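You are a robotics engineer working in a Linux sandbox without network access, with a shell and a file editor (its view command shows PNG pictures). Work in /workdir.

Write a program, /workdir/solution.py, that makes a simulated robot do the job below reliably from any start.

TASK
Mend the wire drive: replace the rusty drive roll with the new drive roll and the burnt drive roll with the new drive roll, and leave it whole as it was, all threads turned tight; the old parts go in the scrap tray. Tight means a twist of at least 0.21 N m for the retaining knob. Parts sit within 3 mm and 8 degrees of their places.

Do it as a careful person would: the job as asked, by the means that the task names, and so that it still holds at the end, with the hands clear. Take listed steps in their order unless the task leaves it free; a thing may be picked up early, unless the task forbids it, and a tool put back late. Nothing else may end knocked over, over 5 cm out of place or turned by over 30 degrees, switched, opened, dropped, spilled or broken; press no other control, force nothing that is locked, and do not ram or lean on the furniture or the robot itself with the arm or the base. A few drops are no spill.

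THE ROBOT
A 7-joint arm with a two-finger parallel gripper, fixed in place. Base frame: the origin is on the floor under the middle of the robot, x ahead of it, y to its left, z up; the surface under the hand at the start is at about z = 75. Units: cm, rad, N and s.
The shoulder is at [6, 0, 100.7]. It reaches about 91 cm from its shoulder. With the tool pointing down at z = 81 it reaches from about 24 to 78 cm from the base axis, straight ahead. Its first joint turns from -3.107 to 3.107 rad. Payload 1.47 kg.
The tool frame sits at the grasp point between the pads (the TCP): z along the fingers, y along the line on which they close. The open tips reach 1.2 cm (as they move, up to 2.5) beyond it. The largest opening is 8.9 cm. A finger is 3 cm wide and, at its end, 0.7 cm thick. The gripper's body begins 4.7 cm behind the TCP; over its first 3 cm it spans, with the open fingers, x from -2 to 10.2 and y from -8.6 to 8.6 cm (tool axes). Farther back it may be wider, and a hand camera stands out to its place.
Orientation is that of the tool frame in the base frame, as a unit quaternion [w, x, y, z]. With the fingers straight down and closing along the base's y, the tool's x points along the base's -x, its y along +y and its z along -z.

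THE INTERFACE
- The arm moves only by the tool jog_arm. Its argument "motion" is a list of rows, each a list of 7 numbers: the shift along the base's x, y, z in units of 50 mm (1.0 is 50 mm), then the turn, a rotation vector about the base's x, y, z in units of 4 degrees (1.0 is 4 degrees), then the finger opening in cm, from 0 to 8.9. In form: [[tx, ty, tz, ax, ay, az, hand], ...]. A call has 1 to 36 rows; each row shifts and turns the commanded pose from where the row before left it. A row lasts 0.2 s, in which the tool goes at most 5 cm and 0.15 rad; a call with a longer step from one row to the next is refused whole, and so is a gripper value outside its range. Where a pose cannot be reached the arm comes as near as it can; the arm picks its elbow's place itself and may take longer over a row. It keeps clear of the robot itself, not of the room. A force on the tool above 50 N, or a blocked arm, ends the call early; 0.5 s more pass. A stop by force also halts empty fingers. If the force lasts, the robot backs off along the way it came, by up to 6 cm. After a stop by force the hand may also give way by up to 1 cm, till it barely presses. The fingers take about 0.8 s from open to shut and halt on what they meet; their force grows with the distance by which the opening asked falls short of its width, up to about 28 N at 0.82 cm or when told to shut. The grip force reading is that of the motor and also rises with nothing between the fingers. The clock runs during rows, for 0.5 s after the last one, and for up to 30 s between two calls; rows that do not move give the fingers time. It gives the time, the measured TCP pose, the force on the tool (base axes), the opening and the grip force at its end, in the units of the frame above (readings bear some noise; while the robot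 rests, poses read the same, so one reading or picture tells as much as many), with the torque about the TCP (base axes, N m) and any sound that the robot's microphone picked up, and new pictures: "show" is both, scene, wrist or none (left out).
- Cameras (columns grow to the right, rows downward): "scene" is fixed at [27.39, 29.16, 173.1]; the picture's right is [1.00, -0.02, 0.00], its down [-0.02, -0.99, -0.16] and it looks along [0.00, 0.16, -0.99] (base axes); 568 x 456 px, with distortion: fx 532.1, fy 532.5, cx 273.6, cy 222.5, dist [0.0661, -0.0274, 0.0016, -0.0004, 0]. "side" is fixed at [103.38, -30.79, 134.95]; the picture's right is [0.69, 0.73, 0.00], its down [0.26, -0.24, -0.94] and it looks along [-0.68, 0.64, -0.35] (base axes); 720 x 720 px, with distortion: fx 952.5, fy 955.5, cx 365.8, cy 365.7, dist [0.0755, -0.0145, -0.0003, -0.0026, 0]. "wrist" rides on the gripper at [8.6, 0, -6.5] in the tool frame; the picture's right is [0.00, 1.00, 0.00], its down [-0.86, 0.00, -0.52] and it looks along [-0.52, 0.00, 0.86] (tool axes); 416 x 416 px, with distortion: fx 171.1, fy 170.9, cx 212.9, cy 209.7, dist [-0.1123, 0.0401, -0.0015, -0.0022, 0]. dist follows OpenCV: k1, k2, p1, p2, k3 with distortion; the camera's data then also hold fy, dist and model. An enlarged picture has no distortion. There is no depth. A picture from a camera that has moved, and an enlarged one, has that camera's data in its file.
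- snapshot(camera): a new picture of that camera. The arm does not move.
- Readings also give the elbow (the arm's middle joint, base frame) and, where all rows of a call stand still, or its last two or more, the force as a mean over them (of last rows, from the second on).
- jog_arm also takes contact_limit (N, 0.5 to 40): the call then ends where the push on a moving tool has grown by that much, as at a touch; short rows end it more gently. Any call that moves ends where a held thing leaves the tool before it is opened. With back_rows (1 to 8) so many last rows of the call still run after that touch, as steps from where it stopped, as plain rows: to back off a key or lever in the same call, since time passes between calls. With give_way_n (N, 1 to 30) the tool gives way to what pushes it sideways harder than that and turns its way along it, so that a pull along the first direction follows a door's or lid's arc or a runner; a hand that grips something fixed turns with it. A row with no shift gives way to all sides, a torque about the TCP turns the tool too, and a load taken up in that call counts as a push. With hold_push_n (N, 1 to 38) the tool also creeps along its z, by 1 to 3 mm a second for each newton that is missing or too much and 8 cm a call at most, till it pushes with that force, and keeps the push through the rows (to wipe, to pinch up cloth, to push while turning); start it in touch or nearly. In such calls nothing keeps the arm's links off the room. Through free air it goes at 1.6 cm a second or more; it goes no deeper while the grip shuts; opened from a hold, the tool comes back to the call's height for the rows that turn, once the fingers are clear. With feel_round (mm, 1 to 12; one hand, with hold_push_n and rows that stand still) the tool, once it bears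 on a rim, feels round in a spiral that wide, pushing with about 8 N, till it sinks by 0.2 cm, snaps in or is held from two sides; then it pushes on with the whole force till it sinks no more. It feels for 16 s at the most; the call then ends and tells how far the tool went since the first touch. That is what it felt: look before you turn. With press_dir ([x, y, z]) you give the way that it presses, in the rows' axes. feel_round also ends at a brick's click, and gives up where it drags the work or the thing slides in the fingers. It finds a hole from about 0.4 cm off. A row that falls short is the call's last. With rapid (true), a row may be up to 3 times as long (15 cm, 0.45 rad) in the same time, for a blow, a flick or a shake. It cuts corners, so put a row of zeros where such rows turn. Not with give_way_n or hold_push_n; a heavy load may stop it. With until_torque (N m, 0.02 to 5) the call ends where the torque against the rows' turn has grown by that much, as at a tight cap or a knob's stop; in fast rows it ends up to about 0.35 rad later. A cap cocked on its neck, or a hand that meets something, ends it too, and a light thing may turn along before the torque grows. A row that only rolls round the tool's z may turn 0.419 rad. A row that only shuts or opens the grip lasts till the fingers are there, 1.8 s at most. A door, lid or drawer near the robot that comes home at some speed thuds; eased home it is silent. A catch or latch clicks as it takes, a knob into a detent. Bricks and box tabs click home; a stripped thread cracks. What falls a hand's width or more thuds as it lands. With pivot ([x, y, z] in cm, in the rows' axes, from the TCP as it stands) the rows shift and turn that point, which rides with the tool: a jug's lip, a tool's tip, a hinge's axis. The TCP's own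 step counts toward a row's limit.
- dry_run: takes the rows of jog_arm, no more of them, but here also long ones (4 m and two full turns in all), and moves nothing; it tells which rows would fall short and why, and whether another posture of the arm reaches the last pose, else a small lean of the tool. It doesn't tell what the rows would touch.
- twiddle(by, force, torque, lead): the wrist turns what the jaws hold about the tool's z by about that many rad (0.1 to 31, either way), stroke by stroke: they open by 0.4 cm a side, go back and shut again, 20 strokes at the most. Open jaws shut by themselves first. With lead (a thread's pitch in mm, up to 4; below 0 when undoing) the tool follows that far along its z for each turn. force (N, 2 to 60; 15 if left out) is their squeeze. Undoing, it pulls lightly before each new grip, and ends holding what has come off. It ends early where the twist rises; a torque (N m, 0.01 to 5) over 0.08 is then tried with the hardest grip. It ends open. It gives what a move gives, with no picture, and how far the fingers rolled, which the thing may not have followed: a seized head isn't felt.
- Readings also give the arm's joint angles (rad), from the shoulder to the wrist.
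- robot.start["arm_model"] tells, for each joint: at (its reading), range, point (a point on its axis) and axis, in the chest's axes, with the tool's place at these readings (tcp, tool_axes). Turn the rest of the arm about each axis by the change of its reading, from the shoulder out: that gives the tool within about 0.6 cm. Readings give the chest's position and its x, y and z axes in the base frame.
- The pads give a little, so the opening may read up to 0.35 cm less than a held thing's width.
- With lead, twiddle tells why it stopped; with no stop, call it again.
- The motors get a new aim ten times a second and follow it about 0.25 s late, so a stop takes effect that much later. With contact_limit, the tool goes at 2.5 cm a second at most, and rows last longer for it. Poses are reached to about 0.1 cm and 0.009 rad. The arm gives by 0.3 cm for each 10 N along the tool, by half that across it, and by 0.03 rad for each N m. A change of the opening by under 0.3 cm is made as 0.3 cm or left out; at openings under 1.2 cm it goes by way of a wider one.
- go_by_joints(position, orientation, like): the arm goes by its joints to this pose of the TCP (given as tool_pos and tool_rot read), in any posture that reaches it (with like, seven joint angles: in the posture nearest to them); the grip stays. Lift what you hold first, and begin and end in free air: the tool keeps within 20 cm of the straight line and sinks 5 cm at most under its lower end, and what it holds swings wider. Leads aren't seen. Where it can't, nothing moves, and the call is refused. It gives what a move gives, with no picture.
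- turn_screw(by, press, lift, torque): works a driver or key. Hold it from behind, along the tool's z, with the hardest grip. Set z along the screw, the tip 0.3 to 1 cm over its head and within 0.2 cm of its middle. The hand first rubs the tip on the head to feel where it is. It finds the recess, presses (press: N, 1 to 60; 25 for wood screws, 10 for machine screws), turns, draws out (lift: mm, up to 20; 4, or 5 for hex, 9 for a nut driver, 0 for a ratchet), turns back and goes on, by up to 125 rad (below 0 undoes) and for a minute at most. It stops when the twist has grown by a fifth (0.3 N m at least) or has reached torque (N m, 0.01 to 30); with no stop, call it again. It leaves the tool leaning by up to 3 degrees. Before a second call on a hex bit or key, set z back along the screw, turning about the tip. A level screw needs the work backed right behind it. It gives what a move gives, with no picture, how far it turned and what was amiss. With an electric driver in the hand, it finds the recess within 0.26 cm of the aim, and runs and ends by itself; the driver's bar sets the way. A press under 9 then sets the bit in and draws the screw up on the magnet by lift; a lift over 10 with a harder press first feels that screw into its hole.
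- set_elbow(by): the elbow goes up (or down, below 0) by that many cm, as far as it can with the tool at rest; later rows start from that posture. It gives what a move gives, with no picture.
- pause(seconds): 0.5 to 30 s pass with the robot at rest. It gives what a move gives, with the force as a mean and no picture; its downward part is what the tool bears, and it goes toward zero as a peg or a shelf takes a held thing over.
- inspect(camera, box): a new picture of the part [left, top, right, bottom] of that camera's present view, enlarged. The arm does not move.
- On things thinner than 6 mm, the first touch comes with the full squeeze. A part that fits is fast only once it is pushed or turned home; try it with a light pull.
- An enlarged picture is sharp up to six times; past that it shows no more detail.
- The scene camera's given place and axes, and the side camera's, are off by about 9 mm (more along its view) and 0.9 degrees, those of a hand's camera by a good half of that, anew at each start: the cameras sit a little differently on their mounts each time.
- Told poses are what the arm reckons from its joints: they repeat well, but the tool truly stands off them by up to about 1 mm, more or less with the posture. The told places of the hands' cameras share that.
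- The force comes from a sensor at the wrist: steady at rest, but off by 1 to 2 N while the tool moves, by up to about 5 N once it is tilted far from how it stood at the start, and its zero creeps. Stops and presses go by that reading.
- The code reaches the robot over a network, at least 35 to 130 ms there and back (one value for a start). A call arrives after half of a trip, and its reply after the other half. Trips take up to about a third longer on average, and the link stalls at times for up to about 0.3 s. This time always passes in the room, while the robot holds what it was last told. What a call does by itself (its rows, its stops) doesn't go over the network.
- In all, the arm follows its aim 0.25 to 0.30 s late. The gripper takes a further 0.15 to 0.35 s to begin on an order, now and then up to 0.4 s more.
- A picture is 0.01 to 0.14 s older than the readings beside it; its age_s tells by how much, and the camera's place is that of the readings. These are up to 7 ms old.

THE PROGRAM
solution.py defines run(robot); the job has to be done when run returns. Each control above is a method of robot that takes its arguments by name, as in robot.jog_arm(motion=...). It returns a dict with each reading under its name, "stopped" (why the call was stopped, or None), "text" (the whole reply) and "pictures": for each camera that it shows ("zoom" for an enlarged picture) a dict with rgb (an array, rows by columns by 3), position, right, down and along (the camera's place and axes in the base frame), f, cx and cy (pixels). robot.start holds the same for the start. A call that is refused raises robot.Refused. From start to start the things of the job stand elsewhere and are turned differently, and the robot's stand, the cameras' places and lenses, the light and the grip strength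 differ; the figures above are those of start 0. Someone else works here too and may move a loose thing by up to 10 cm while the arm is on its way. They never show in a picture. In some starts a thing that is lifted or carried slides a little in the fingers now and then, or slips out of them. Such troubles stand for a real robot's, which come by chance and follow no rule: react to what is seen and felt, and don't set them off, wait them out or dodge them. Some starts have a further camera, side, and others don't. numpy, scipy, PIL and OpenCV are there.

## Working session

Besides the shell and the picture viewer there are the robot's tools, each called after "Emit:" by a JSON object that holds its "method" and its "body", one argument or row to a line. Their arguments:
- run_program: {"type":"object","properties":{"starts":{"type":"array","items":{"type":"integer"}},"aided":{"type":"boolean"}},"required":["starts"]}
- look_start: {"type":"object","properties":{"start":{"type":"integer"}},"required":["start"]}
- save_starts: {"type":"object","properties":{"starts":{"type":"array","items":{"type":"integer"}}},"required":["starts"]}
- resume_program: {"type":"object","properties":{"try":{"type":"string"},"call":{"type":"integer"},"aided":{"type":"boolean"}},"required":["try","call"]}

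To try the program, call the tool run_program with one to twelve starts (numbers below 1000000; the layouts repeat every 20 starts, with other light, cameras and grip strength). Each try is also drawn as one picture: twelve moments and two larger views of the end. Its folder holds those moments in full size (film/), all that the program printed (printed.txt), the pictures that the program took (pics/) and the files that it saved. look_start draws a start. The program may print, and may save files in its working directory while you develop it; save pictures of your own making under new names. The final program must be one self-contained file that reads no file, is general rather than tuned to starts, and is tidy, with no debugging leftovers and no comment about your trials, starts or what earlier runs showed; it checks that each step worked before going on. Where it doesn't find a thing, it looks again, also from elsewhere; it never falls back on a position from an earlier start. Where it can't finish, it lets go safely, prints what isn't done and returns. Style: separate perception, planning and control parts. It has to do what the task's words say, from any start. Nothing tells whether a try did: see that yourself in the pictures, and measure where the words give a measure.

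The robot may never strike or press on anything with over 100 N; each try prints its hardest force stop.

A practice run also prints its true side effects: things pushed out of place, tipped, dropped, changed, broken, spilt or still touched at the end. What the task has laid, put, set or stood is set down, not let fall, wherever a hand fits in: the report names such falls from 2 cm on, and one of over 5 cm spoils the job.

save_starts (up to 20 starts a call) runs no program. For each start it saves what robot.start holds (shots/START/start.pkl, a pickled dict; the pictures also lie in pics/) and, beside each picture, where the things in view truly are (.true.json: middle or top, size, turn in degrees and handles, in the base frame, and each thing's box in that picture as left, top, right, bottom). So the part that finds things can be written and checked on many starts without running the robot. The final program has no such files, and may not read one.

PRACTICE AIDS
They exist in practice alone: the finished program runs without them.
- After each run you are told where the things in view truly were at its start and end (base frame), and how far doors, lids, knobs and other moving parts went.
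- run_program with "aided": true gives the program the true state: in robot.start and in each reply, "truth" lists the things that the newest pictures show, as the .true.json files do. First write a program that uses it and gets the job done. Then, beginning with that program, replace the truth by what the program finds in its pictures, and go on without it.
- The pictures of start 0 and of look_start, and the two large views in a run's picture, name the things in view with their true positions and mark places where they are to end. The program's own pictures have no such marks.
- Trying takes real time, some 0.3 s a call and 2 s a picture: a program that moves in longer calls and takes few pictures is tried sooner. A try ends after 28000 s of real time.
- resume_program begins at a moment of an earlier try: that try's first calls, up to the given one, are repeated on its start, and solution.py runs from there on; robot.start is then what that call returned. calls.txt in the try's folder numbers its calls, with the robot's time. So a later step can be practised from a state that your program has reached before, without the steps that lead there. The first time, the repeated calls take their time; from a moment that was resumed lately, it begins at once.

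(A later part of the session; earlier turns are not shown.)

Emit:
{"method": "run_program", "body": {
  "starts": [41,39,46,52,40,42,43,44,45,48,49,50]
}}

```text
start 41: the program ran to its end; ended at 1330 s after 366 calls; force stops 0; side effects: none; picture: runs/032_start41/film.png
truly, at the start (base frame, cm): new drive roll middle [3.8, 67.9, 75.7], turned 73.0 degrees; new drive roll middle [6.1, 57.8, 75.6], turned -159.0 degrees; retaining knob middle [22.3, 62.3, 83.6], turned 0.0 degrees; retaining knob middle [30.7, 62.3, 83.6], turned 0.0 degrees; rusty drive roll middle [22.3, 62.3, 81.5], turned 0.0 degrees; burnt drive roll middle [30.7, 62.3, 81.5], turned 0.0 degrees; scrap tray top [44.1, 66.0, 75.4], turned 0.0 degrees; flow meter block middle [-15.0, 63.0, 78.3], turned 0.0 degrees; red valve knob middle [0.2, 58.0, 75.9], turned 0.0 degrees; pressure gauge middle [-15.0, 74.5, 77.5], turned 0.0 degrees; sintered filter middle [-21.2, 72.0, 75.9], turned 0.0 degrees; flow tube middle [-26.0, 74.8, 79.2], turned 0.0 degrees; hose tail middle [-0.7, 68.0, 77.5], turned 0.0 degrees; red float middle [3.3, 63.5, 75.9], turned 0.0 degrees; flow tube middle [-4.0, 74.8, 79.2], turned 0.0 degrees; tube cover middle [2.5, 74.0, 80.1], turned 0.0 degrees
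truly, at the end (base frame, cm): new drive roll middle [22.3, 62.3, 81.5], turned -120.0 degrees; new drive roll middle [30.7, 62.3, 81.5], turned 120.0 degrees; retaining knob middle [22.3, 62.3, 83.6], turned -59.0 degrees; retaining knob middle [30.7, 62.3, 83.6], turned -3.0 degrees; rusty drive roll middle [44.1, 69.0, 76.1], turned -79.0 degrees; burnt drive roll middle [43.9, 63.5, 76.1], turned -50.0 degrees; scrap tray top [44.1, 66.0, 75.4], turned 0.0 degrees; wire drive middle [26.5, 66.5, 79.8], turned 0.0 degrees; scrap tray middle [44.1, 66.0, 76.2], turned 0.0 degrees; red float middle [3.3, 63.5, 75.9], turned 0.0 degrees; red valve knob middle [0.2, 58.0, 75.9], turned 0.0 degrees; tube cover middle [2.5, 74.0, 80.1], turned 0.0 degrees; hose tail middle [-0.7, 68.0, 77.5], turned 0.0 degrees; wire drive leaflet middle [28.8, 89.4, 87.3], turned 1.0 degrees; bracket top middle [59.2, 54.5, 76.3], turned 90.0 degrees; bracket web middle [59.2, 69.0, 78.1], turned 90.0 degrees
the new drive roll needs a new grip; trying again
the burnt drive roll slipped out of the fingers; trying again
 clock 1330.3

start 39: the program ran to its end; ended at 2062 s after 725 calls; force stops 0; side effects: none; picture: runs/032_start39/film.png
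truly, at the start (base frame, cm): new drive roll middle [11.3, 60.5, 75.7], turned 10.0 degrees; new drive roll middle [12.4, 70.5, 75.7], turned -75.0 degrees; retaining knob middle [22.3, 62.3, 83.6], turned 0.0 degrees; retaining knob middle [30.7, 62.3, 83.6], turned 0.0 degrees; rusty drive roll middle [22.3, 62.3, 81.5], turned 0.0 degrees; burnt drive roll middle [30.7, 62.3, 81.5], turned 0.0 degrees; scrap tray top [44.1, 66.0, 75.4], turned 0.0 degrees
truly, at the end (base frame, cm): new drive roll middle [22.3, 62.3, 81.5], turned -120.0 degrees; new drive roll middle [30.7, 62.3, 81.5], turned -120.0 degrees; retaining knob middle [22.3, 62.3, 83.6], turned -53.0 degrees; retaining knob middle [30.7, 62.3, 83.6], turned 15.0 degrees; rusty drive roll middle [43.8, 68.8, 76.1], turned -79.0 degrees; burnt drive roll middle [43.9, 63.3, 76.1], turned -89.0 degrees; scrap tray top [44.1, 66.0, 75.4], turned 0.0 degrees; wire drive middle [26.5, 66.5, 79.8], turned 0.0 degrees; scrap tray middle [44.1, 66.0, 76.2], turned 0.0 degrees; red float middle [3.3, 63.5, 75.9], turned 0.0 degrees; red valve knob middle [0.2, 58.0, 75.9], turned 0.0 degrees; tube cover middle [2.5, 74.0, 80.1], turned 0.0 degrees; hose tail middle [-0.7, 68.0, 77.5], turned 0.0 degrees; wire drive leaflet middle [28.5, 89.2, 87.3], turned 0.0 degrees; bracket top middle [59.2, 54.5, 76.3], turned 90.0 degrees; bracket web middle [59.2, 69.0, 78.1], turned 90.0 degrees
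the new drive roll slipped out of the fingers; trying again
 clock 2062.0

start 46: the program ran to its end; ended at 1337 s after 370 calls; force stops 0; side effects: none; picture: runs/032_start46/film.png
truly, at the start (base frame, cm): new drive roll middle [28.1, 29.1, 75.7], turned -46.0 degrees; new drive roll middle [32.0, 35.6, 75.5], turned 38.0 degrees; retaining knob middle [38.6, 21.2, 83.6], turned -45.0 degrees; retaining knob middle [44.5, 15.3, 83.6], turned -45.0 degrees; rusty drive roll middle [38.6, 21.2, 81.5], turned -45.0 degrees; burnt drive roll middle [44.5, 15.3, 81.5], turned -45.0 degrees; scrap tray top [56.6, 8.4, 75.4], turned -45.0 degrees; wire drive middle [44.5, 21.2, 79.8], turned -45.0 degrees; tube cover middle [32.9, 43.5, 80.1], turned -45.0 degrees; wire drive leaflet middle [62.0, 35.8, 87.3], turned -45.0 degrees; red float middle [26.0, 35.5, 75.9], turned -45.0 degrees; scrap tray middle [56.6, 8.4, 76.2], turned -45.0 degrees; hose tail middle [26.4, 41.5, 77.5], turned -45.0 degrees; red valve knob middle [19.9, 33.8, 75.9], turned -45.0 degrees; flow tube middle [28.9, 48.6, 79.2], turned -45.0 degrees
truly, at the end (base frame, cm): new drive roll middle [38.6, 21.2, 81.5], turned 75.0 degrees; new drive roll middle [44.6, 15.3, 81.5], turned -45.0 degrees; retaining knob middle [38.6, 21.2, 83.6], turned -17.0 degrees; retaining knob middle [44.5, 15.3, 83.6], turned -121.0 degrees; rusty drive roll middle [58.9, 10.4, 76.1], turned -109.0 degrees; burnt drive roll middle [54.7, 6.6, 76.1], turned -100.0 degrees; scrap tray top [56.6, 8.4, 75.4], turned -45.0 degrees; wire drive middle [44.5, 21.2, 79.8], turned -45.0 degrees; scrap tray middle [56.6, 8.4, 76.2], turned -45.0 degrees; red float middle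 [26.0, 35.5, 75.9], turned -45.0 degrees; red valve knob middle [19.9, 33.8, 75.9], turned -45.0 degrees; tube cover middle [32.9, 43.5, 80.1], turned -45.0 degrees; hose tail middle [26.4, 41.5, 77.5], turned -45.0 degrees; wire drive leaflet middle [62.0, 35.8, 87.3], turned -45.0 degrees; bracket top middle [59.2, -10.4, 76.3], turned 45.0 degrees; bracket web middle [69.4, -0.1, 78.1], turned 45.0 degrees
the new drive roll needs a new grip; trying again
the new drive roll slipped out of the fingers; trying again
the new drive roll needs a new grip; trying again
 clock 1336.8

start 52: the program ran to its end; ended at 1341 s after 402 calls; force stops 0; side effects: none; picture: runs/032_start52/film.png
truly, at the start (base frame, cm): new drive roll middle [25.7, 31.3, 75.5], turned -52.0 degrees; new drive roll middle [35.9, 37.8, 75.7], turned -119.0 degrees; retaining knob middle [42.1, 24.7, 83.6], turned -45.0 degrees; retaining knob middle [48.1, 18.8, 83.6], turned -45.0 degrees; rusty drive roll middle [42.1, 24.7, 81.5], turned -45.0 degrees; burnt drive roll middle [48.1, 18.8, 81.5], turned -45.0 degrees; scrap tray top [60.2, 11.9, 75.4], turned -45.0 degrees; wire drive middle [48.1, 24.7, 79.8], turned -45.0 degrees; scrap tray middle [60.2, 11.9, 76.2], turned -45.0 degrees; bracket top middle [62.7, -6.9, 76.3], turned 45.0 degrees
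truly, at the end (base frame, cm): new drive roll middle [42.1, 24.7, 81.5], turned -165.0 degrees; new drive roll middle [48.1, 18.8, 81.5], turned 15.0 degrees; retaining knob middle [42.1, 24.7, 83.6], turned 159.0 degrees; retaining knob middle [48.1, 18.8, 83.6], turned -107.0 degrees; rusty drive roll middle [62.6, 13.7, 76.1], turned -110.0 degrees; burnt drive roll middle [58.3, 9.9, 76.1], turned 41.0 degrees; scrap tray top [60.2, 11.9, 75.4], turned -45.0 degrees; wire drive middle [48.1, 24.7, 79.8], turned -45.0 degrees; scrap tray middle [60.2, 11.9, 76.2], turned -45.0 degrees; red float middle [29.6, 39.0, 75.9], turned -45.0 degrees; red valve knob middle [23.5, 37.3, 75.9], turned -45.0 degrees; tube cover middle [36.4, 47.0, 80.1], turned -45.0 degrees; hose tail middle [29.9, 45.0, 77.5], turned -45.0 degrees; wire drive leaflet middle [65.5, 39.1, 87.3], turned -46.0 degrees; bracket top middle [62.7, -6.9, 76.3], turned 45.0 degrees; bracket web middle [73.0, 3.4, 78.1], turned 45.0 degrees
the retaining knob needs a new grip; trying again
 clock 1341.0

start 40: the program ran to its end; ended at 1214 s after 309 calls; force stops 0; side effects: none; picture: runs/032_start40/film.png
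truly, at the start (base frame, cm): new drive roll middle [11.8, 41.4, 74.7], turned 65.0 degrees; new drive roll middle [11.7, 60.4, 75.7], turned 58.0 degrees; retaining knob middle [22.3, 52.3, 83.6], turned 0.0 degrees; retaining knob middle [30.7, 52.3, 83.6], turned 0.0 degrees; rusty drive roll middle [22.3, 52.3, 81.5], turned 0.0 degrees; burnt drive roll middle [30.7, 52.3, 81.5], turned 0.0 degrees; scrap tray top [44.1, 56.0, 75.4], turned 0.0 degrees
truly, at the end (base frame, cm): new drive roll middle [30.8, 52.3, 81.5], turned 60.0 degrees; new drive roll middle [22.3, 52.3, 81.5], turned 120.0 degrees; retaining knob middle [22.3, 52.3, 83.6], turned 30.0 degrees; retaining knob middle [30.7, 52.3, 83.6], turned -61.0 degrees; rusty drive roll middle [43.9, 59.0, 76.1], turned -70.0 degrees; burnt drive roll middle [43.9, 53.2, 76.1], turned -60.0 degrees; scrap tray top [44.1, 56.0, 75.4], turned 0.0 degrees; wire drive middle [26.5, 56.5, 79.8], turned 0.0 degrees; scrap tray middle [44.1, 56.0, 76.2], turned 0.0 degrees; red float middle [3.3, 53.5, 75.9], turned 0.0 degrees; red valve knob middle [0.2, 48.0, 75.9], turned 0.0 degrees; tube cover middle [2.5, 64.0, 80.1], turned 0.0 degrees; hose tail middle [-0.7, 58.0, 77.5], turned 0.0 degrees; wire drive leaflet middle [28.5, 79.2, 87.3], turned 0.0 degrees; bracket top middle [59.2, 44.5, 76.3], turned 90.0 degrees; bracket web middle [59.2, 59.0, 78.1], turned 90.0 degrees
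 clock 1213.5

start 42: the program ran to its end; ended at 1226 s after 314 calls; force stops 0; side effects: none; picture: runs/032_start42/film.png
truly, at the start (base frame, cm): new drive roll middle [2.0, 50.5, 75.7], turned -132.0 degrees; new drive roll middle [6.7, 64.8, 75.7], turned -130.0 degrees; retaining knob middle [17.3, 57.3, 83.6], turned 0.0 degrees; retaining knob middle [25.7, 57.3, 83.6], turned 0.0 degrees; rusty drive roll middle [17.3, 57.3, 81.5], turned 0.0 degrees; burnt drive roll middle [25.7, 57.3, 81.5], turned 0.0 degrees; scrap tray top [39.1, 61.0, 75.4], turned 0.0 degrees; wire drive middle [21.5, 61.5, 79.8], turned 0.0 degrees; scrap tray middle [39.1, 61.0, 76.2], turned 0.0 degrees; bracket top middle [54.2, 49.5, 76.3], turned 90.0 degrees; bracket web middle [54.2, 64.0, 78.1], turned 90.0 degrees; red float middle [-1.7, 58.5, 75.9], turned 0.0 degrees; red valve knob middle [-4.8, 53.0, 75.9], turned 0.0 degrees; wire drive leaflet middle [23.5, 84.2, 87.3], turned 0.0 degrees
truly, at the end (base frame, cm): new drive roll middle [17.3, 57.3, 81.5], turned 0.0 degrees; new drive roll middle [25.8, 57.3, 81.5], turned 0.0 degrees; retaining knob middle [17.3, 57.3, 83.6], turned 25.0 degrees; retaining knob middle [25.7, 57.3, 83.6], turned 15.0 degrees; rusty drive roll middle [39.2, 64.0, 76.1], turned 70.0 degrees; burnt drive roll middle [39.0, 58.4, 76.1], turned -60.0 degrees; scrap tray top [39.1, 61.0, 75.4], turned 0.0 degrees; wire drive middle [21.5, 61.5, 79.8], turned 0.0 degrees; scrap tray middle [39.1, 61.0, 76.2], turned 0.0 degrees; red float middle [-1.7, 58.5, 75.9], turned 0.0 degrees; red valve knob middle [-4.8, 53.0, 75.9], turned 0.0 degrees; tube cover middle [-2.5, 69.0, 80.1], turned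 0.0 degrees; hose tail middle [-5.7, 63.0, 77.5], turned 0.0 degrees; wire drive leaflet middle [23.5, 84.2, 87.3], turned 0.0 degrees; bracket top middle [54.2, 49.5, 76.3], turned 90.0 degrees; bracket web middle [54.2, 64.0, 78.1], turned 90.0 degrees
 clock 1226.2

start 43: the program ran to its end; ended at 1227 s after 303 calls; force stops 0; side effects: none; picture: runs/032_start43/film.png
truly, at the start (base frame, cm): new drive roll middle [16.2, 46.9, 75.2], turned 46.0 degrees; new drive roll middle [9.3, 59.9, 75.7], turned -111.0 degrees; retaining knob middle [22.3, 57.3, 83.6], turned 0.0 degrees; retaining knob middle [30.7, 57.3, 83.6], turned 0.0 degrees; rusty drive roll middle [22.3, 57.3, 81.5], turned 0.0 degrees; burnt drive roll middle [30.7, 57.3, 81.5], turned 0.0 degrees; scrap tray top [44.1, 61.0, 75.4], turned 0.0 degrees
truly, at the end (base frame, cm): new drive roll middle [30.7, 57.3, 81.5], turned 60.0 degrees; new drive roll middle [22.3, 57.3, 81.5], turned 0.0 degrees; retaining knob middle [22.3, 57.3, 83.6], turned 38.0 degrees; retaining knob middle [30.7, 57.3, 83.6], turned 30.0 degrees; rusty drive roll middle [44.0, 63.8, 76.1], turned -80.0 degrees; burnt drive roll middle [44.1, 58.2, 76.1], turned -60.0 degrees; scrap tray top [44.1, 61.0, 75.4], turned 0.0 degrees; wire drive middle [26.5, 61.5, 79.8], turned 0.0 degrees; scrap tray middle [44.1, 61.0, 76.2], turned 0.0 degrees; red float middle [3.3, 58.5, 75.9], turned 0.0 degrees; red valve knob middle [0.2, 53.0, 75.9], turned 0.0 degrees; tube cover middle [2.5, 69.0, 80.1], turned 0.0 degrees; hose tail middle [-0.7, 63.0, 77.5], turned 0.0 degrees; wire drive leaflet middle [28.5, 84.2, 87.3], turned 0.0 degrees; bracket top middle [59.2, 49.5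, 76.3], turned 90.0 degrees; bracket web middle [59.2, 64.0, 78.1], turned 90.0 degrees
 clock 1227.1

start 44: the program ran to its end; ended at 1211 s after 304 calls; force stops 0; side effects: none; picture: runs/032_start44/film.png
truly, at the start (base frame, cm): new drive roll middle [11.1, 46.9, 75.7], turned 15.0 degrees; new drive roll middle [14.4, 55.5, 75.7], turned -88.0 degrees; retaining knob middle [27.3, 52.3, 83.6], turned 0.0 degrees; retaining knob middle [35.7, 52.3, 83.6], turned 0.0 degrees; rusty drive roll middle [27.3, 52.3, 81.5], turned 0.0 degrees; burnt drive roll middle [35.7, 52.3, 81.5], turned 0.0 degrees; scrap tray top [49.1, 56.0, 75.4], turned 0.0 degrees; red valve knob middle [5.2, 48.0, 75.9], turned 0.0 degrees; red float middle [8.3, 53.5, 75.9], turned 0.0 degrees; wire drive middle [31.5, 56.5, 79.8], turned 0.0 degrees; hose tail middle [4.3, 58.0, 77.5], turned 0.0 degrees; tube cover middle [7.5, 64.0, 80.1], turned 0.0 degrees; flow meter block middle [-10.0, 53.0, 78.3], turned 0.0 degrees; flow tube middle [1.0, 64.8, 79.2], turned 0.0 degrees
truly, at the end (base frame, cm): new drive roll middle [27.3, 52.2, 81.5], turned -60.0 degrees; new drive roll middle [35.7, 52.3, 81.5], turned 60.0 degrees; retaining knob middle [27.3, 52.3, 83.6], turned 12.0 degrees; retaining knob middle [35.7, 52.3, 83.6], turned -8.0 degrees; rusty drive roll middle [49.1, 59.0, 76.1], turned 60.0 degrees; burnt drive roll middle [49.0, 53.2, 76.1], turned -60.0 degrees; scrap tray top [49.1, 56.0, 75.4], turned 0.0 degrees; wire drive middle [31.5, 56.5, 79.8], turned 0.0 degrees; scrap tray middle [49.1, 56.0, 76.2], turned 0.0 degrees; red float middle [8.3, 53.5, 75.9], turned 0.0 degrees; red valve knob middle [5.2, 48.0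, 75.9], turned 0.0 degrees; tube cover middle [7.5, 64.0, 80.1], turned 0.0 degrees; hose tail middle [4.3, 58.0, 77.5], turned 0.0 degrees; wire drive leaflet middle [33.5, 79.2, 87.3], turned 0.0 degrees; bracket top middle [64.2, 44.5, 76.3], turned 90.0 degrees; bracket web middle [64.2, 59.0, 78.1], turned 90.0 degrees
 clock 1211.4

start 45: the program ran to its end; ended at 1268 s after 336 calls; force stops 0; side effects: none; picture: runs/032_start45/film.png
truly, at the start (base frame, cm): new drive roll middle [16.0, 49.9, 75.7], turned 120.0 degrees; new drive roll middle [11.2, 62.8, 75.7], turned -21.0 degrees; retaining knob middle [27.3, 57.3, 83.6], turned 0.0 degrees; retaining knob middle [35.7, 57.3, 83.6], turned 0.0 degrees; rusty drive roll middle [27.3, 57.3, 81.5], turned 0.0 degrees; burnt drive roll middle [35.7, 57.3, 81.5], turned 0.0 degrees; scrap tray top [49.1, 61.0, 75.4], turned 0.0 degrees
truly, at the end (base frame, cm): new drive roll middle [35.8, 57.3, 81.5], turned -120.0 degrees; new drive roll middle [27.3, 57.3, 81.5], turned -120.0 degrees; retaining knob middle [27.3, 57.3, 83.6], turned -8.0 degrees; retaining knob middle [35.7, 57.3, 83.6], turned -17.0 degrees; rusty drive roll middle [48.7, 64.0, 76.1], turned -79.0 degrees; burnt drive roll middle [48.9, 58.2, 76.1], turned -61.0 degrees; scrap tray top [49.1, 61.0, 75.4], turned 0.0 degrees; wire drive middle [31.5, 61.5, 79.8], turned 0.0 degrees; scrap tray middle [49.1, 61.0, 76.2], turned 0.0 degrees; red float middle [8.3, 58.5, 75.9], turned 0.0 degrees; red valve knob middle [5.2, 53.0, 75.9], turned 0.0 degrees; tube cover middle [7.5, 69.0, 80.1], turned 0.0 degrees; hose tail middle [4.3, 63.0, 77.5], turned 0.0 degrees; wire drive leaflet middle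 [33.5, 84.2, 87.3], turned 0.0 degrees; bracket top middle [64.2, 49.5, 76.3], turned 90.0 degrees; bracket web middle [64.2, 64.0, 78.1], turned 90.0 degrees
the new drive roll needs a new grip; trying again
 clock 1268.1

start 48: the program ran to its end; ended at 1315 s after 379 calls; force stops 0; side effects: none; picture: runs/032_start48/film.png
truly, at the start (base frame, cm): new drive roll middle [0.3, 42.9, 75.5], turned 170.0 degrees; new drive roll middle [1.9, 56.3, 75.7], turned -125.0 degrees; retaining knob middle [12.3, 52.3, 83.6], turned 0.0 degrees; retaining knob middle [20.7, 52.3, 83.6], turned 0.0 degrees; rusty drive roll middle [12.3, 52.3, 81.5], turned 0.0 degrees; burnt drive roll middle [20.7, 52.3, 81.5], turned 0.0 degrees; scrap tray top [34.1, 56.0, 75.4], turned 0.0 degrees; bracket top middle [49.2, 44.5, 76.3], turned 90.0 degrees; bracket foot middle [58.2, 48.5, 76.3], turned 90.0 degrees; scrap tray middle [34.1, 56.0, 76.2], turned 0.0 degrees; bracket web middle [49.2, 59.0, 78.1], turned 90.0 degrees; wire drive middle [16.5, 56.5, 79.8], turned 0.0 degrees; bracket rib middle [58.2, 63.5, 78.1], turned 0.0 degrees
truly, at the end (base frame, cm): new drive roll middle [20.7, 52.3, 81.5], turned 180.0 degrees; new drive roll middle [12.3, 52.3, 81.5], turned -60.0 degrees; retaining knob middle [12.3, 52.3, 83.6], turned 166.0 degrees; retaining knob middle [20.7, 52.3, 83.6], turned -30.0 degrees; rusty drive roll middle [33.9, 58.9, 76.1], turned 70.0 degrees; burnt drive roll middle [33.9, 53.4, 76.1], turned -61.0 degrees; scrap tray top [34.1, 56.0, 75.4], turned 0.0 degrees; wire drive middle [16.5, 56.5, 79.8], turned 0.0 degrees; scrap tray middle [34.1, 56.0, 76.2], turned 0.0 degrees; red float middle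 [-6.7, 53.5, 75.9], turned 0.0 degrees; red valve knob middle [-9.8, 48.0, 75.9], turned 0.0 degrees; tube cover middle [-7.5, 64.0, 80.1], turned 0.0 degrees; hose tail middle [-10.7, 58.0, 77.5], turned 0.0 degrees; wire drive leaflet middle [18.5, 79.2, 87.3], turned 0.0 degrees; bracket top middle [49.2, 44.5, 76.3], turned 90.0 degrees; bracket web middle [49.2, 59.0, 78.1], turned 90.0 degrees
the new drive roll is no longer where it was; trying again
the new drive roll needs a new grip; trying again
 clock 1315.2

start 49: the program ran to its end; ended at 1258 s after 309 calls; force stops 0; side effects: none; picture: runs/032_start49/film.png
truly, at the start (base frame, cm): new drive roll middle [15.7, 45.1, 75.7], turned 5.0 degrees; new drive roll middle [14.4, 55.9, 75.7], turned 90.0 degrees; retaining knob middle [27.3, 52.3, 83.6], turned 0.0 degrees; retaining knob middle [35.7, 52.3, 83.6], turned 0.0 degrees; rusty drive roll middle [27.3, 52.3, 81.5], turned 0.0 degrees; burnt drive roll middle [35.7, 52.3, 81.5], turned 0.0 degrees; scrap tray top [49.1, 56.0, 75.4], turned 0.0 degrees; red valve knob middle [5.2, 48.0, 75.9], turned 0.0 degrees; red float middle [8.3, 53.5, 75.9], turned 0.0 degrees; flow meter block middle [-10.0, 53.0, 78.3], turned 0.0 degrees; hose tail middle [4.3, 58.0, 77.5], turned 0.0 degrees; tube cover middle [7.5, 64.0, 80.1], turned 0.0 degrees; flow tube middle [1.0, 64.8, 79.2], turned 0.0 degrees; pressure gauge middle [-10.0, 64.5, 77.5], turned 0.0 degrees; wire drive middle [31.5, 56.5, 79.8], turned 0.0 degrees; sintered filter middle [-16.2, 62.0, 75.9], turned 0.0 degrees
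truly, at the end (base frame, cm): new drive roll middle [35.7, 52.3, 81.5], turned 120.0 degrees; new drive roll middle [27.3, 52.3, 81.5], turned -120.0 degrees; retaining knob middle [27.3, 52.3, 83.6], turned 29.0 degrees; retaining knob middle [35.7, 52.3, 83.6], turned 30.0 degrees; rusty drive roll middle [49.4, 58.6, 76.1], turned 61.0 degrees; burnt drive roll middle [49.0, 53.2, 76.1], turned -59.0 degrees; scrap tray top [49.1, 56.0, 75.4], turned 0.0 degrees; wire drive middle [31.5, 56.5, 79.8], turned 0.0 degrees; scrap tray middle [49.1, 56.0, 76.2], turned 0.0 degrees; red float middle [8.3, 53.5, 75.9], turned 0.0 degrees; red valve knob middle [5.2, 48.0, 75.9], turned 0.0 degrees; tube cover middle [7.5, 64.0, 80.1], turned 0.0 degrees; hose tail middle [4.3, 58.0, 77.5], turned 0.0 degrees; wire drive leaflet middle [33.5, 79.2, 87.3], turned 0.0 degrees; bracket top middle [64.2, 44.5, 76.3], turned 90.0 degrees; bracket web middle [64.2, 59.0, 78.1], turned 90.0 degrees
 clock 1257.8

start 50: the program ran to its end; ended at 1187 s after 308 calls; force stops 0; side effects: none; picture: runs/032_start50/film.png
truly, at the start (base frame, cm): new drive roll middle [13.0, 42.2, 75.3], turned -82.0 degrees; new drive roll middle [1.4, 46.6, 75.7], turned 58.0 degrees; retaining knob middle [17.3, 52.3, 83.6], turned 0.0 degrees; retaining knob middle [25.7, 52.3, 83.6], turned 0.0 degrees; rusty drive roll middle [17.3, 52.3, 81.5], turned 0.0 degrees; burnt drive roll middle [25.7, 52.3, 81.5], turned 0.0 degrees; scrap tray top [39.1, 56.0, 75.4], turned 0.0 degrees; red valve knob middle [-4.8, 48.0, 75.9], turned 0.0 degrees; red float middle [-1.7, 53.5, 75.9], turned 0.0 degrees; hose tail middle [-5.7, 58.0, 77.5], turned 0.0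 degrees; tube cover middle [-2.5, 64.0, 80.1], turned 0.0 degrees; flow meter block middle [-20.0, 53.0, 78.3], turned 0.0 degrees; flow tube middle [-9.0, 64.8, 79.2], turned 0.0 degrees; wire drive middle [21.5, 56.5, 79.8], turned 0.0 degrees; pressure gauge middle [-20.0, 64.5, 77.5], turned 0.0 degrees
truly, at the end (base frame, cm): new drive roll middle [25.7, 52.3, 81.5], turned -60.0 degrees; new drive roll middle [17.3, 52.3, 81.5], turned 120.0 degrees; retaining knob middle [17.3, 52.3, 83.6], turned 163.0 degrees; retaining knob middle [25.7, 52.3, 83.6], turned -12.0 degrees; rusty drive roll middle [38.7, 59.1, 76.1], turned -70.0 degrees; burnt drive roll middle [38.9, 53.2, 76.1], turned -60.0 degrees; scrap tray top [39.1, 56.0, 75.4], turned 0.0 degrees; wire drive middle [21.5, 56.5, 79.8], turned 0.0 degrees; scrap tray middle [39.1, 56.0, 76.2], turned 0.0 degrees; red float middle [-1.7, 53.5, 75.9], turned 0.0 degrees; red valve knob middle [-4.8, 48.0, 75.9], turned 0.0 degrees; tube cover middle [-2.5, 64.0, 80.1], turned 0.0 degrees; hose tail middle [-5.7, 58.0, 77.5], turned 0.0 degrees; wire drive leaflet middle [23.5, 79.2, 87.3], turned 0.0 degrees; bracket top middle [54.2, 44.5, 76.3], turned 90.0 degrees; bracket web middle [54.2, 59.0, 78.1], turned 90.0 degrees
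 clock 1186.6
```

```bash
cd /workdir; for s in 41 39 46; do echo "=== $s"; grep -B7 -A1 "slipped" runs/032_start$s/log.txt | cut -c1-220; done; echo; echo == 39; grep -v "   arm\|      text" runs/032_start39/log.txt | awk '/slipped/{f=1} f' | head -70 | cut -c1-190
```

```text
=== 41
 934.0    arm [30.73 61.81 83.55 y89.2 t0.1] w 3.91 g 18.2 F [-0.1, 0.2, 0.2] Mz 0.0 j 0.99 0.32 -0.24 
 934.0       text mean force: [0.14, 0.22, 0.16] | joints allow a turn about the tool's z of: [3.665, -2.967]
 939.0    arm [30.73 61.79 86.89 y89.2 t0.1] w 3.91 g 18.5 F [-0.1, -0.1, -1.0] Mz -0.01 j 0.99 0.32 -0.25 
 939.0       text joints allow a turn about the tool's z of: [3.665, -2.967]
 939.0 > look_at_tray
 940.3    arm [30.73 61.77 89.61 y89.2 t0.1] w 3.57 g 0.0 F [-0.3, 0.2, 0.2] Mz -0.03 j 0.99 0.33 -0.25 stopped in row 5: the held thing left the tool; the commanded pose is now the measured one
 940.3       text mean force: [-0.18, 0.02, 0.08] | joints allow a turn about the tool's z of: [3.665, -2.967]
the burnt drive roll slipped out of the fingers; trying again
 940.3 > scrap_roll burnt drive roll 4.2
=== 39
 967.7    arm [11.96 70.39 77.80 y15.1 t0.1] w 3.92 g 18.4 F [-0.2, -0.2, -0.5] Mz 0.01 j 1.43 0.13 1.27 
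 967.7       text mean force: [-0.13, -0.36, -0.49] | joints allow a turn about the tool's z of: [1.92, -4.538]
 967.7 > line_up new drive roll 4.2 0.0 3.2
 969.5    arm [11.92 70.37 80.28 y15.1 t0.2] w 3.92 g 18.7 F [0.0, -0.4, -1.8] Mz 0.01 j 1.43 0.13 1.27 
 969.5       text mean force: [0.04, -0.44, -1.82] | joints allow a turn about the tool's z of: [1.92, -4.538]
 971.7    arm [11.90 70.42 87.41 y15.2 t1.5] w 3.6 g 0.1 F [0.1, -0.3, -0.9] Mz 0.02 j 1.43 0.14 1.26 stopped in row 8: the held thing left the tool; the commanded pose is now the measured one
 971.7       text joints allow a turn about the tool's z of: [1.92, -4.538]
the new drive roll slipped out of the fingers; trying again
 973.5    arm [11.87 70.39 89.91 y15.1 t2.2] w 3.6 g 0.0 F [-0.2, -0.2, -0.8] Mz 0.01 j 1.43 0.14 1.26 
=== 46
 432.7 > line_up new drive roll -4.2 0.0 3.2
 434.6    arm [33.26 21.56 85.20 y4.8 t0.3] w 3.96 g 16.3 F [-0.5, 0.5, -0.8] Mz 0.01 j 0.99 -0.33 0.66 
 434.6       text mean force: [-0.48, 0.38, -0.78] | joints allow a turn about the tool's z of: [2.443, -4.363]
 436.9    arm [33.25 21.52 89.21 y4.8 t0.3] w 3.96 g 16.7 F [0.2, 0.0, -1.0] Mz 0.0 j 0.97 -0.3 0.68 
 436.9       text mean force: [0.16, 0.01, -0.91] | joints allow a turn about the tool's z of: [2.618, -4.538]
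 438.4    arm [38.43 21.17 89.21 y21.0 t0.2] w 3.6 g 0.2 F [-0.4, 0.2, 0.5] Mz 0.0 j 0.98 -0.4 0.28 stopped in row 6: the held thing left the tool; the commanded pose is now the measured one
 438.4       text mean force: [0.0, 0.22, 0.56] | joints allow a turn about the tool's z of: [2.793, -4.014]
the new drive roll slipped out of the fingers; trying again
 438.4 > mount_roll new drive roll -4.2

== 39
the new drive roll slipped out of the fingers; trying again
 973.5 > mount_roll new drive roll 4.2
 978.4    fit_drive v78 [26.48 62.31 80.76 y-0.2 t0.2] 1.00 0.1s
 978.4    fit_part v79 [30.58 62.54 80.94 y-0.6 t10.8] 0.29 0.0s
 978.4    fit_part v79 [31.02 61.95 81.18 y0.5 t11.1] 0.22 0.0s
 978.4    fit_part v79 [30.52 62.31 82.06 y-2.7 t2.6] 0.21 0.0s
 978.4 > find new drive roll
 983.3    spot_changes v80 (v8) (19.8,57.7) (11.3,61.7) (23.5,61.4) (21.8,55.4) (18.8,60.4) 0.1s
 993.0    fallen? drive roll v81 [11.42, 61.25, 76.46]
 993.0    fit_fallen v85 [9.55 60.12 75.47 y36.2 t80.6] 0.18 11.7s
1014.3    fallen? drive roll v86 [17.5, 61.54, 80.86]
1014.3    fit_fallen v90 [18.57 64.01 80.47 y1.1 t85.8] 0.27 11.7s
1035.4    fallen? drive roll v91 [20.97, 62.67, 81.66]
1035.4    fit_fallen v95 [22.16 62.48 81.99 y65.7 t88.3] 0.33 13.2s
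1058.2    fallen? drive roll v96 [18.36, 59.26, 80.86]
1058.2    fit_fallen v100 [18.09 59.21 81.18 y-21.0 t83.4] 0.21 13.6s
1081.4    fallen? drive roll v101 [20.07, 57.26, 80.86]
1081.4    fit_fallen v105 [21.25 57.60 82.61 y7.1 t78.5] 0.25 12.7s
1096.7    spot_changes v106 (v11) (31.0,59.3) (18.2,59.3) (12.5,62.0) (22.7,59.3) (29.2,61.5) (12.5,64.6) (33.5,59.3) (14.8,59.3) 0.2s
1106.8    fallen? drive roll v107 [17.27, 68.77, 85.26]
1106.8    fit_fallen v111 [18.74 69.32 85.93 y-0.1 t82.2] 0.32 12.4s
1128.7    fallen? drive roll v112 [17.4, 67.14, 85.46]
1128.7    fit_fallen v116 [18.61 67.46 82.72 y-1.9 t15.8] 0.30 12.7s
1151.3    fallen? drive roll v117 [16.46, 61.73, 80.86]
1151.3    fit_fallen v121 [18.50 64.05 80.68 y31.3 t86.6] 0.28 12.4s
1172.7    fallen? drive roll v122 [19.64, 62.37, 81.66]
1172.7    fit_fallen v126 [21.26 63.84 82.73 y-9.9 t87.7] 0.33 11.7s
1193.4    fallen? drive roll v127 [23.35, 62.37, 81.66]
1193.4    fit_fallen v131 [22.45 62.60 81.69 y1.2 t85.5] 0.27 10.9s
1213.6    fallen? drive roll v132 [28.61, 64.72, 82.46]
1213.6    fit_fallen v136 [28.90 66.34 81.18 y-13.3 t87.9] 0.31 11.4s
1234.1    fallen? drive roll v137 [30.22, 62.37, 81.66]
1234.1    fit_fallen v141 [29.44 62.57 80.46 y2.4 t51.9] 0.27 11.4s
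1254.4    fallen? drive roll v142 [32.28, 62.37, 81.66]
1254.4    fit_fallen v146 [31.82 62.60 80.47 y-5.5 t38.9] 0.25 11.3s
1267.2    spot_changes v147 (v12) (31.8,60.5) (16.6,57.1) (13.1,61.6) (22.5,62.5) (29.6,62.6) (33.5,58.3) (17.0,60.5) (15.0,55.1) (19.5,62.3) 0.1s
1277.7    fallen? drive roll v148 [12.24, 61.18, 76.46]
1277.7    fit_fallen v152 [14.05 62.75 77.58 y22.4 t31.7] 0.06 11.9s
1298.8    fallen? drive roll v153 [18.36, 61.6, 80.86]
1298.8    fit_fallen v157 [19.35 63.41 80.79 y-1.6 t76.0] 0.32 12.1s
1319.6    fallen? drive roll v158 [20.78, 63.41, 81.66]
1319.6    fit_fallen v162 [19.11 65.47 81.69 y-26.9 t85.5] 0.30 11.4s
1339.8    fallen? drive roll v163 [23.36, 63.71, 82.26]
1339.8    fit_fallen v167 [23.56 65.35 80.09 y9.8 t86.1] 0.29 11.2s
1360.6    fallen? drive roll v168 [18.08, 58.74, 80.86]
1360.6    fit_fallen v172 [18.49 61.36 79.29 y-1.3 t82.8] 0.24 12.1s
1381.8    fallen? drive roll v173 [16.65, 57.03, 80.86]
1381.8    fit_fallen v177 [18.52 58.45 79.13 y18.7 t85.9] 0.21 12.0s
1403.5    fallen? drive roll v178 [29.11, 63.68, 81.66]
1403.5    fit_fallen v182 [27.45 65.29 80.36 y-22.6 t84.0] 0.31 12.1s
1424.7    fallen? drive roll v183 [30.88, 61.9, 81.66]
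1424.7    fit_fallen v187 [29.24 62.81 80.61 y67.7 t62.9] 0.24 11.3s
1445.0    fallen? drive roll v188 [32.24, 60.13, 81.66]
1445.0    fit_fallen v192 [30.23 61.09 80.34 y55.9 t53.5] 0.21 11.3s
1458.2    spot_changes v193 (v9) (31.4,63.3) (17.8,59.6) (13.3,60.1) (22.4,62.1) (20.4,58.8) (33.9,64.0) (29.1,63.8) 0.1s
1468.7    fallen? drive roll v194 [12.33, 60.32, 76.46]
1468.7    fit_fallen v198 [14.59 59.00 74.87 y8.8 t49.0] 0.08 12.0s
1489.9    fallen? drive roll v199 [19.02, 59.32, 80.86]
1489.9    fit_fallen v203 [19.79 60.97 83.52 y23.2 t88.6] 0.26 11.7s
1510.5    fallen? drive roll v204 [23.19, 61.29, 81.66]
1510.5    fit_fallen v208 [21.99 62.45 82.67 y93.8 t81.8] 0.30 11.0s
1530.5    fallen? drive roll v209 [21.31, 58.61, 80.86]
1530.5    fit_fallen v213 [21.68 58.84 81.08 y9.4 t74.4] 0.33 11.8s
1551.4    fallen? drive roll v214 [28.66, 62.66, 81.66]
1551.4    fit_fallen v218 [27.51 65.23 80.78 y-68.6 t85.6] 0.27 11.4s
1571.7    fallen? drive roll v219 [30.58, 62.25, 81.66]
1571.7    fit_fallen v223 [29.39 62.55 80.43 y6.7 t53.7] 0.25 11.9s
1592.4    fallen? drive roll v224 [32.63, 62.8, 81.66]
1592.4    fit_fallen v228 [34.01 65.39 81.89 y10.7 t89.4] 0.42 11.3s
1605.6    spot_changes v229 (v10) (44.0,68.6) (44.1,63.4) (29.5,61.7) (33.5,62.4) (41.5,62.9) (41.6,69.4) (46.1,61.6) 0.1s
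```

```bash
cd /workdir && grep -v "      text" runs/032_start52/log.txt | grep -B48 "needs a new grip" | cut -c1-190
```

```text
 397.0    fit_standing v55 [43.29 27.60 74.69 y-2.6 t5.5] 0.23 0.1s
 399.6    arm [42.98 19.81 92.73 y43.1 t0.0] w 4.47 g 0.0 F [-0.2, 0.0, -0.2] Mz 0.0 j 1.72 -1.17 0.01 
 401.2    arm [42.99 19.81 92.73 y43.1 t0.0] w 8.88 g 0.0 F [-0.2, 0.0, -0.3] Mz 0.0 j 1.72 -1.17 0.01 
 401.2    spot_changes v56 (v12) (40.3,24.7) (60.6,14.1) (42.9,19.6) (43.3,23.7) (37.4,24.4) (50.3,25.1) (43.4,15.7) (47.8,26.6) (47.8,12.4) (39.1,19.6) (53.1,19.2) (42.8,29.7) 0.1s
 403.0    arm [43.75 22.22 91.38 y43.1 t0.0] w 8.88 g 0.0 F [-0.2, -0.1, -0.3] Mz 0.0 j 1.87 -1.3 -0.07 
 404.6    arm [46.41 19.31 91.30 y43.1 t0.1] w 8.88 g 0.1 F [-0.1, 0.2, -0.2] Mz 0.01 j 1.95 -1.48 -0.2 
 406.7    arm [40.95 25.12 91.32 y43.1 t0.0] w 8.88 g 0.0 F [-0.1, 0.1, 0.0] Mz 0.0 j 1.85 -1.2 0.03 
 408.5    arm [41.18 19.82 91.35 y43.1 t0.0] w 8.88 g 0.1 F [-0.4, -0.1, -0.1] Mz -0.01 j 1.7 -1.12 0.07 
 410.4    arm [46.29 24.64 91.32 y43.1 t0.2] w 8.88 g 0.1 F [0.0, 0.0, -0.3] Mz 0.01 j 1.81 -1.32 -0.43 
 410.4    fallen? retaining knob v57 [48.09, 26.32, 81.36]
 410.4    fit_fallen v61 [48.95 25.30 80.50 y6.2 t3.7] 0.45 17.2s
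 429.2    arm [45.76 20.97 91.39 y43.1 t0.3] w 8.88 g 0.0 F [-0.2, 0.0, 0.0] Mz 0.0 j 2.05 -1.6 -0.41 
 430.8    arm [48.51 18.10 91.36 y43.1 t0.3] w 8.88 g 0.1 F [-0.3, 0.0, -0.2] Mz 0.01 j 1.74 -1.38 -0.52 
 432.9    arm [43.02 23.91 91.40 y43.2 t0.0] w 8.88 g 0.0 F [0.0, -0.2, -0.1] Mz 0.0 j 2.25 -1.73 -0.4 
 434.7    arm [43.16 18.60 91.41 y43.2 t0.0] w 8.88 g 0.1 F [0.0, 0.1, 0.0] Mz 0.0 j 2.36 -1.95 -0.57 
 436.6    arm [48.32 23.40 91.39 y43.2 t0.0] w 8.88 g 0.1 F [-0.2, 0.0, 0.0] Mz 0.0 j 1.67 -1.24 -0.49 
 436.6    fallen? retaining knob v62 [50.13, 25.09, 81.36]
 436.6    fit_fallen v66 [49.02 25.41 80.54 y0.7 t4.3] 0.49 16.7s
 436.6    is_black v66 True[0.39 0.38 0.37] 0.0s
 436.6 > pick retaining knob
 436.6    plan_grasp v66 [49.22 25.55 83.73 y20.0 t4.3] held [-0.00 0.00 3.20 y19.3 t0.0] room 0.31 0.1s
 455.3    arm [48.30 23.39 91.38 y43.2 t0.0] w 3.69 g 0.0 F [-0.2, 0.0, 0.2] Mz 0.0 j 1.67 -1.24 -0.49 
 457.3    arm [49.54 25.75 89.14 y19.9 t4.4] w 3.69 g 0.1 F [-0.2, 0.0, -0.3] Mz 0.0 j 1.52 -1.13 -0.17 
 459.5    arm [49.48 25.70 87.71 y19.9 t4.4] w 3.69 g 0.1 F [0.0, -0.3, -0.3] Mz -0.01 j 1.51 -1.11 -0.18 
 459.5    fit_part v67 [49.12 25.62 80.55 y-1.4 t2.3] 0.55 0.0s
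 461.8    arm [49.29 25.85 86.44 y19.9 t4.4] w 3.69 g 0.1 F [0.0, -0.2, 0.0] Mz 0.0 j 1.51 -1.1 -0.2 
 466.2    arm [49.04 25.66 83.80 y19.9 t4.4] w 3.69 g 0.0 F [-0.1, -0.1, 0.1] Mz -0.01 j 1.48 -1.05 -0.22 
 467.7    arm [49.03 25.68 83.79 y19.8 t4.3] w 2.97 g 17.8 F [0.1, 0.0, 0.3] Mz 0.0 j 1.48 -1.05 -0.22 
 467.7 > line_up retaining knob -4.2 2.15 1.0500000000000003
 467.7 > park retaining knob 
 467.7    plan_setting_down v67 [37.19 25.36 83.07 y10.0 t4.3] part [37.27 25.28 79.82 y-11.2 t0.0] room 1.00 0.0s
 467.7    plan_setting_down v67 [37.19 25.36 83.07 y10.0 t4.3] part [37.27 25.28 79.82 y-11.2 t0.0] room 1.00 0.0s
 469.6    arm [49.20 25.75 86.31 y19.9 t4.3] w 2.97 g 18.5 F [0.0, 0.0, -0.5] Mz 0.0 j 1.51 -1.11 -0.2 
 471.4    arm [49.34 25.85 89.17 y19.9 t4.3] w 2.97 g 17.8 F [-0.1, -0.4, -0.6] Mz -0.01 j 1.53 -1.14 -0.17 
 473.5    arm [37.39 25.37 89.15 y10.0 t4.4] w 2.97 g 17.4 F [0.1, -0.1, -0.3] Mz -0.01 j 2.39 -1.78 0.17 
 476.5    arm [37.14 25.36 86.59 y10.0 t4.4] w 2.97 g 17.5 F [-0.2, -0.1, 0.2] Mz 0.0 j 2.3 -1.66 0.18 
 476.5    fit_drive v68 [45.08 21.61 80.69 y-46.9 t0.4] 1.00 0.1s
 476.5    fit_held v69 [0.19 -0.06 3.27 y20.8 t4.3] 0.72 1.0s
 476.5    plan_setting_down v69 [37.19 25.08 83.13 y-0.0 t4.3] part [37.13 25.12 79.85 y-20.8 t0.0] room 1.28 0.0s
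 476.5 > lower retaining knob 
 479.6    arm [37.22 25.44 89.09 y10.0 t4.4] w 2.97 g 17.4 F [0.0, -0.1, -0.4] Mz -0.01 j 2.39 -1.77 0.17 
 481.2    arm [37.38 25.06 89.21 y-0.1 t4.3] w 2.97 g 17.8 F [-0.3, -0.3, -0.3] Mz 0.0 j 2.39 -1.8 0.29 
 484.6    arm [37.16 25.03 86.14 y-0.1 t4.3] w 2.97 g 17.1 F [-0.1, -0.2, -0.3] Mz 0.0 j 2.29 -1.66 0.29 
 486.6    arm [37.16 25.10 85.13 y-0.1 t4.3] w 2.97 g 17.4 F [0.0, -0.2, -0.4] Mz -0.01 j 2.23 -1.6 0.29 
 491.4    arm [37.20 25.10 83.16 y-0.1 t4.3] w 2.97 g 17.8 F [0.1, -0.4, 0.5] Mz 0.0 j 2.11 -1.46 0.28 stopped in row 21: the force on the tool changed by as much as was asked; the commanded
 492.8    arm [37.20 25.10 83.16 y-0.1 t4.3] w 3.72 g 0.1 F [0.0, -0.3, 0.2] Mz 0.0 j 2.11 -1.46 0.28 
 494.6    arm [37.33 25.13 85.69 y-0.1 t4.3] w 3.72 g 0.0 F [0.1, -0.2, -0.3] Mz -0.01 j 2.25 -1.62 0.3 
 496.5    arm [37.61 25.19 89.22 y-0.1 t4.2] w 3.72 g 0.0 F [0.1, -0.1, 0.1] Mz 0.0 j 2.37 -1.78 0.29 
the retaining knob needs a new grip; trying again
```

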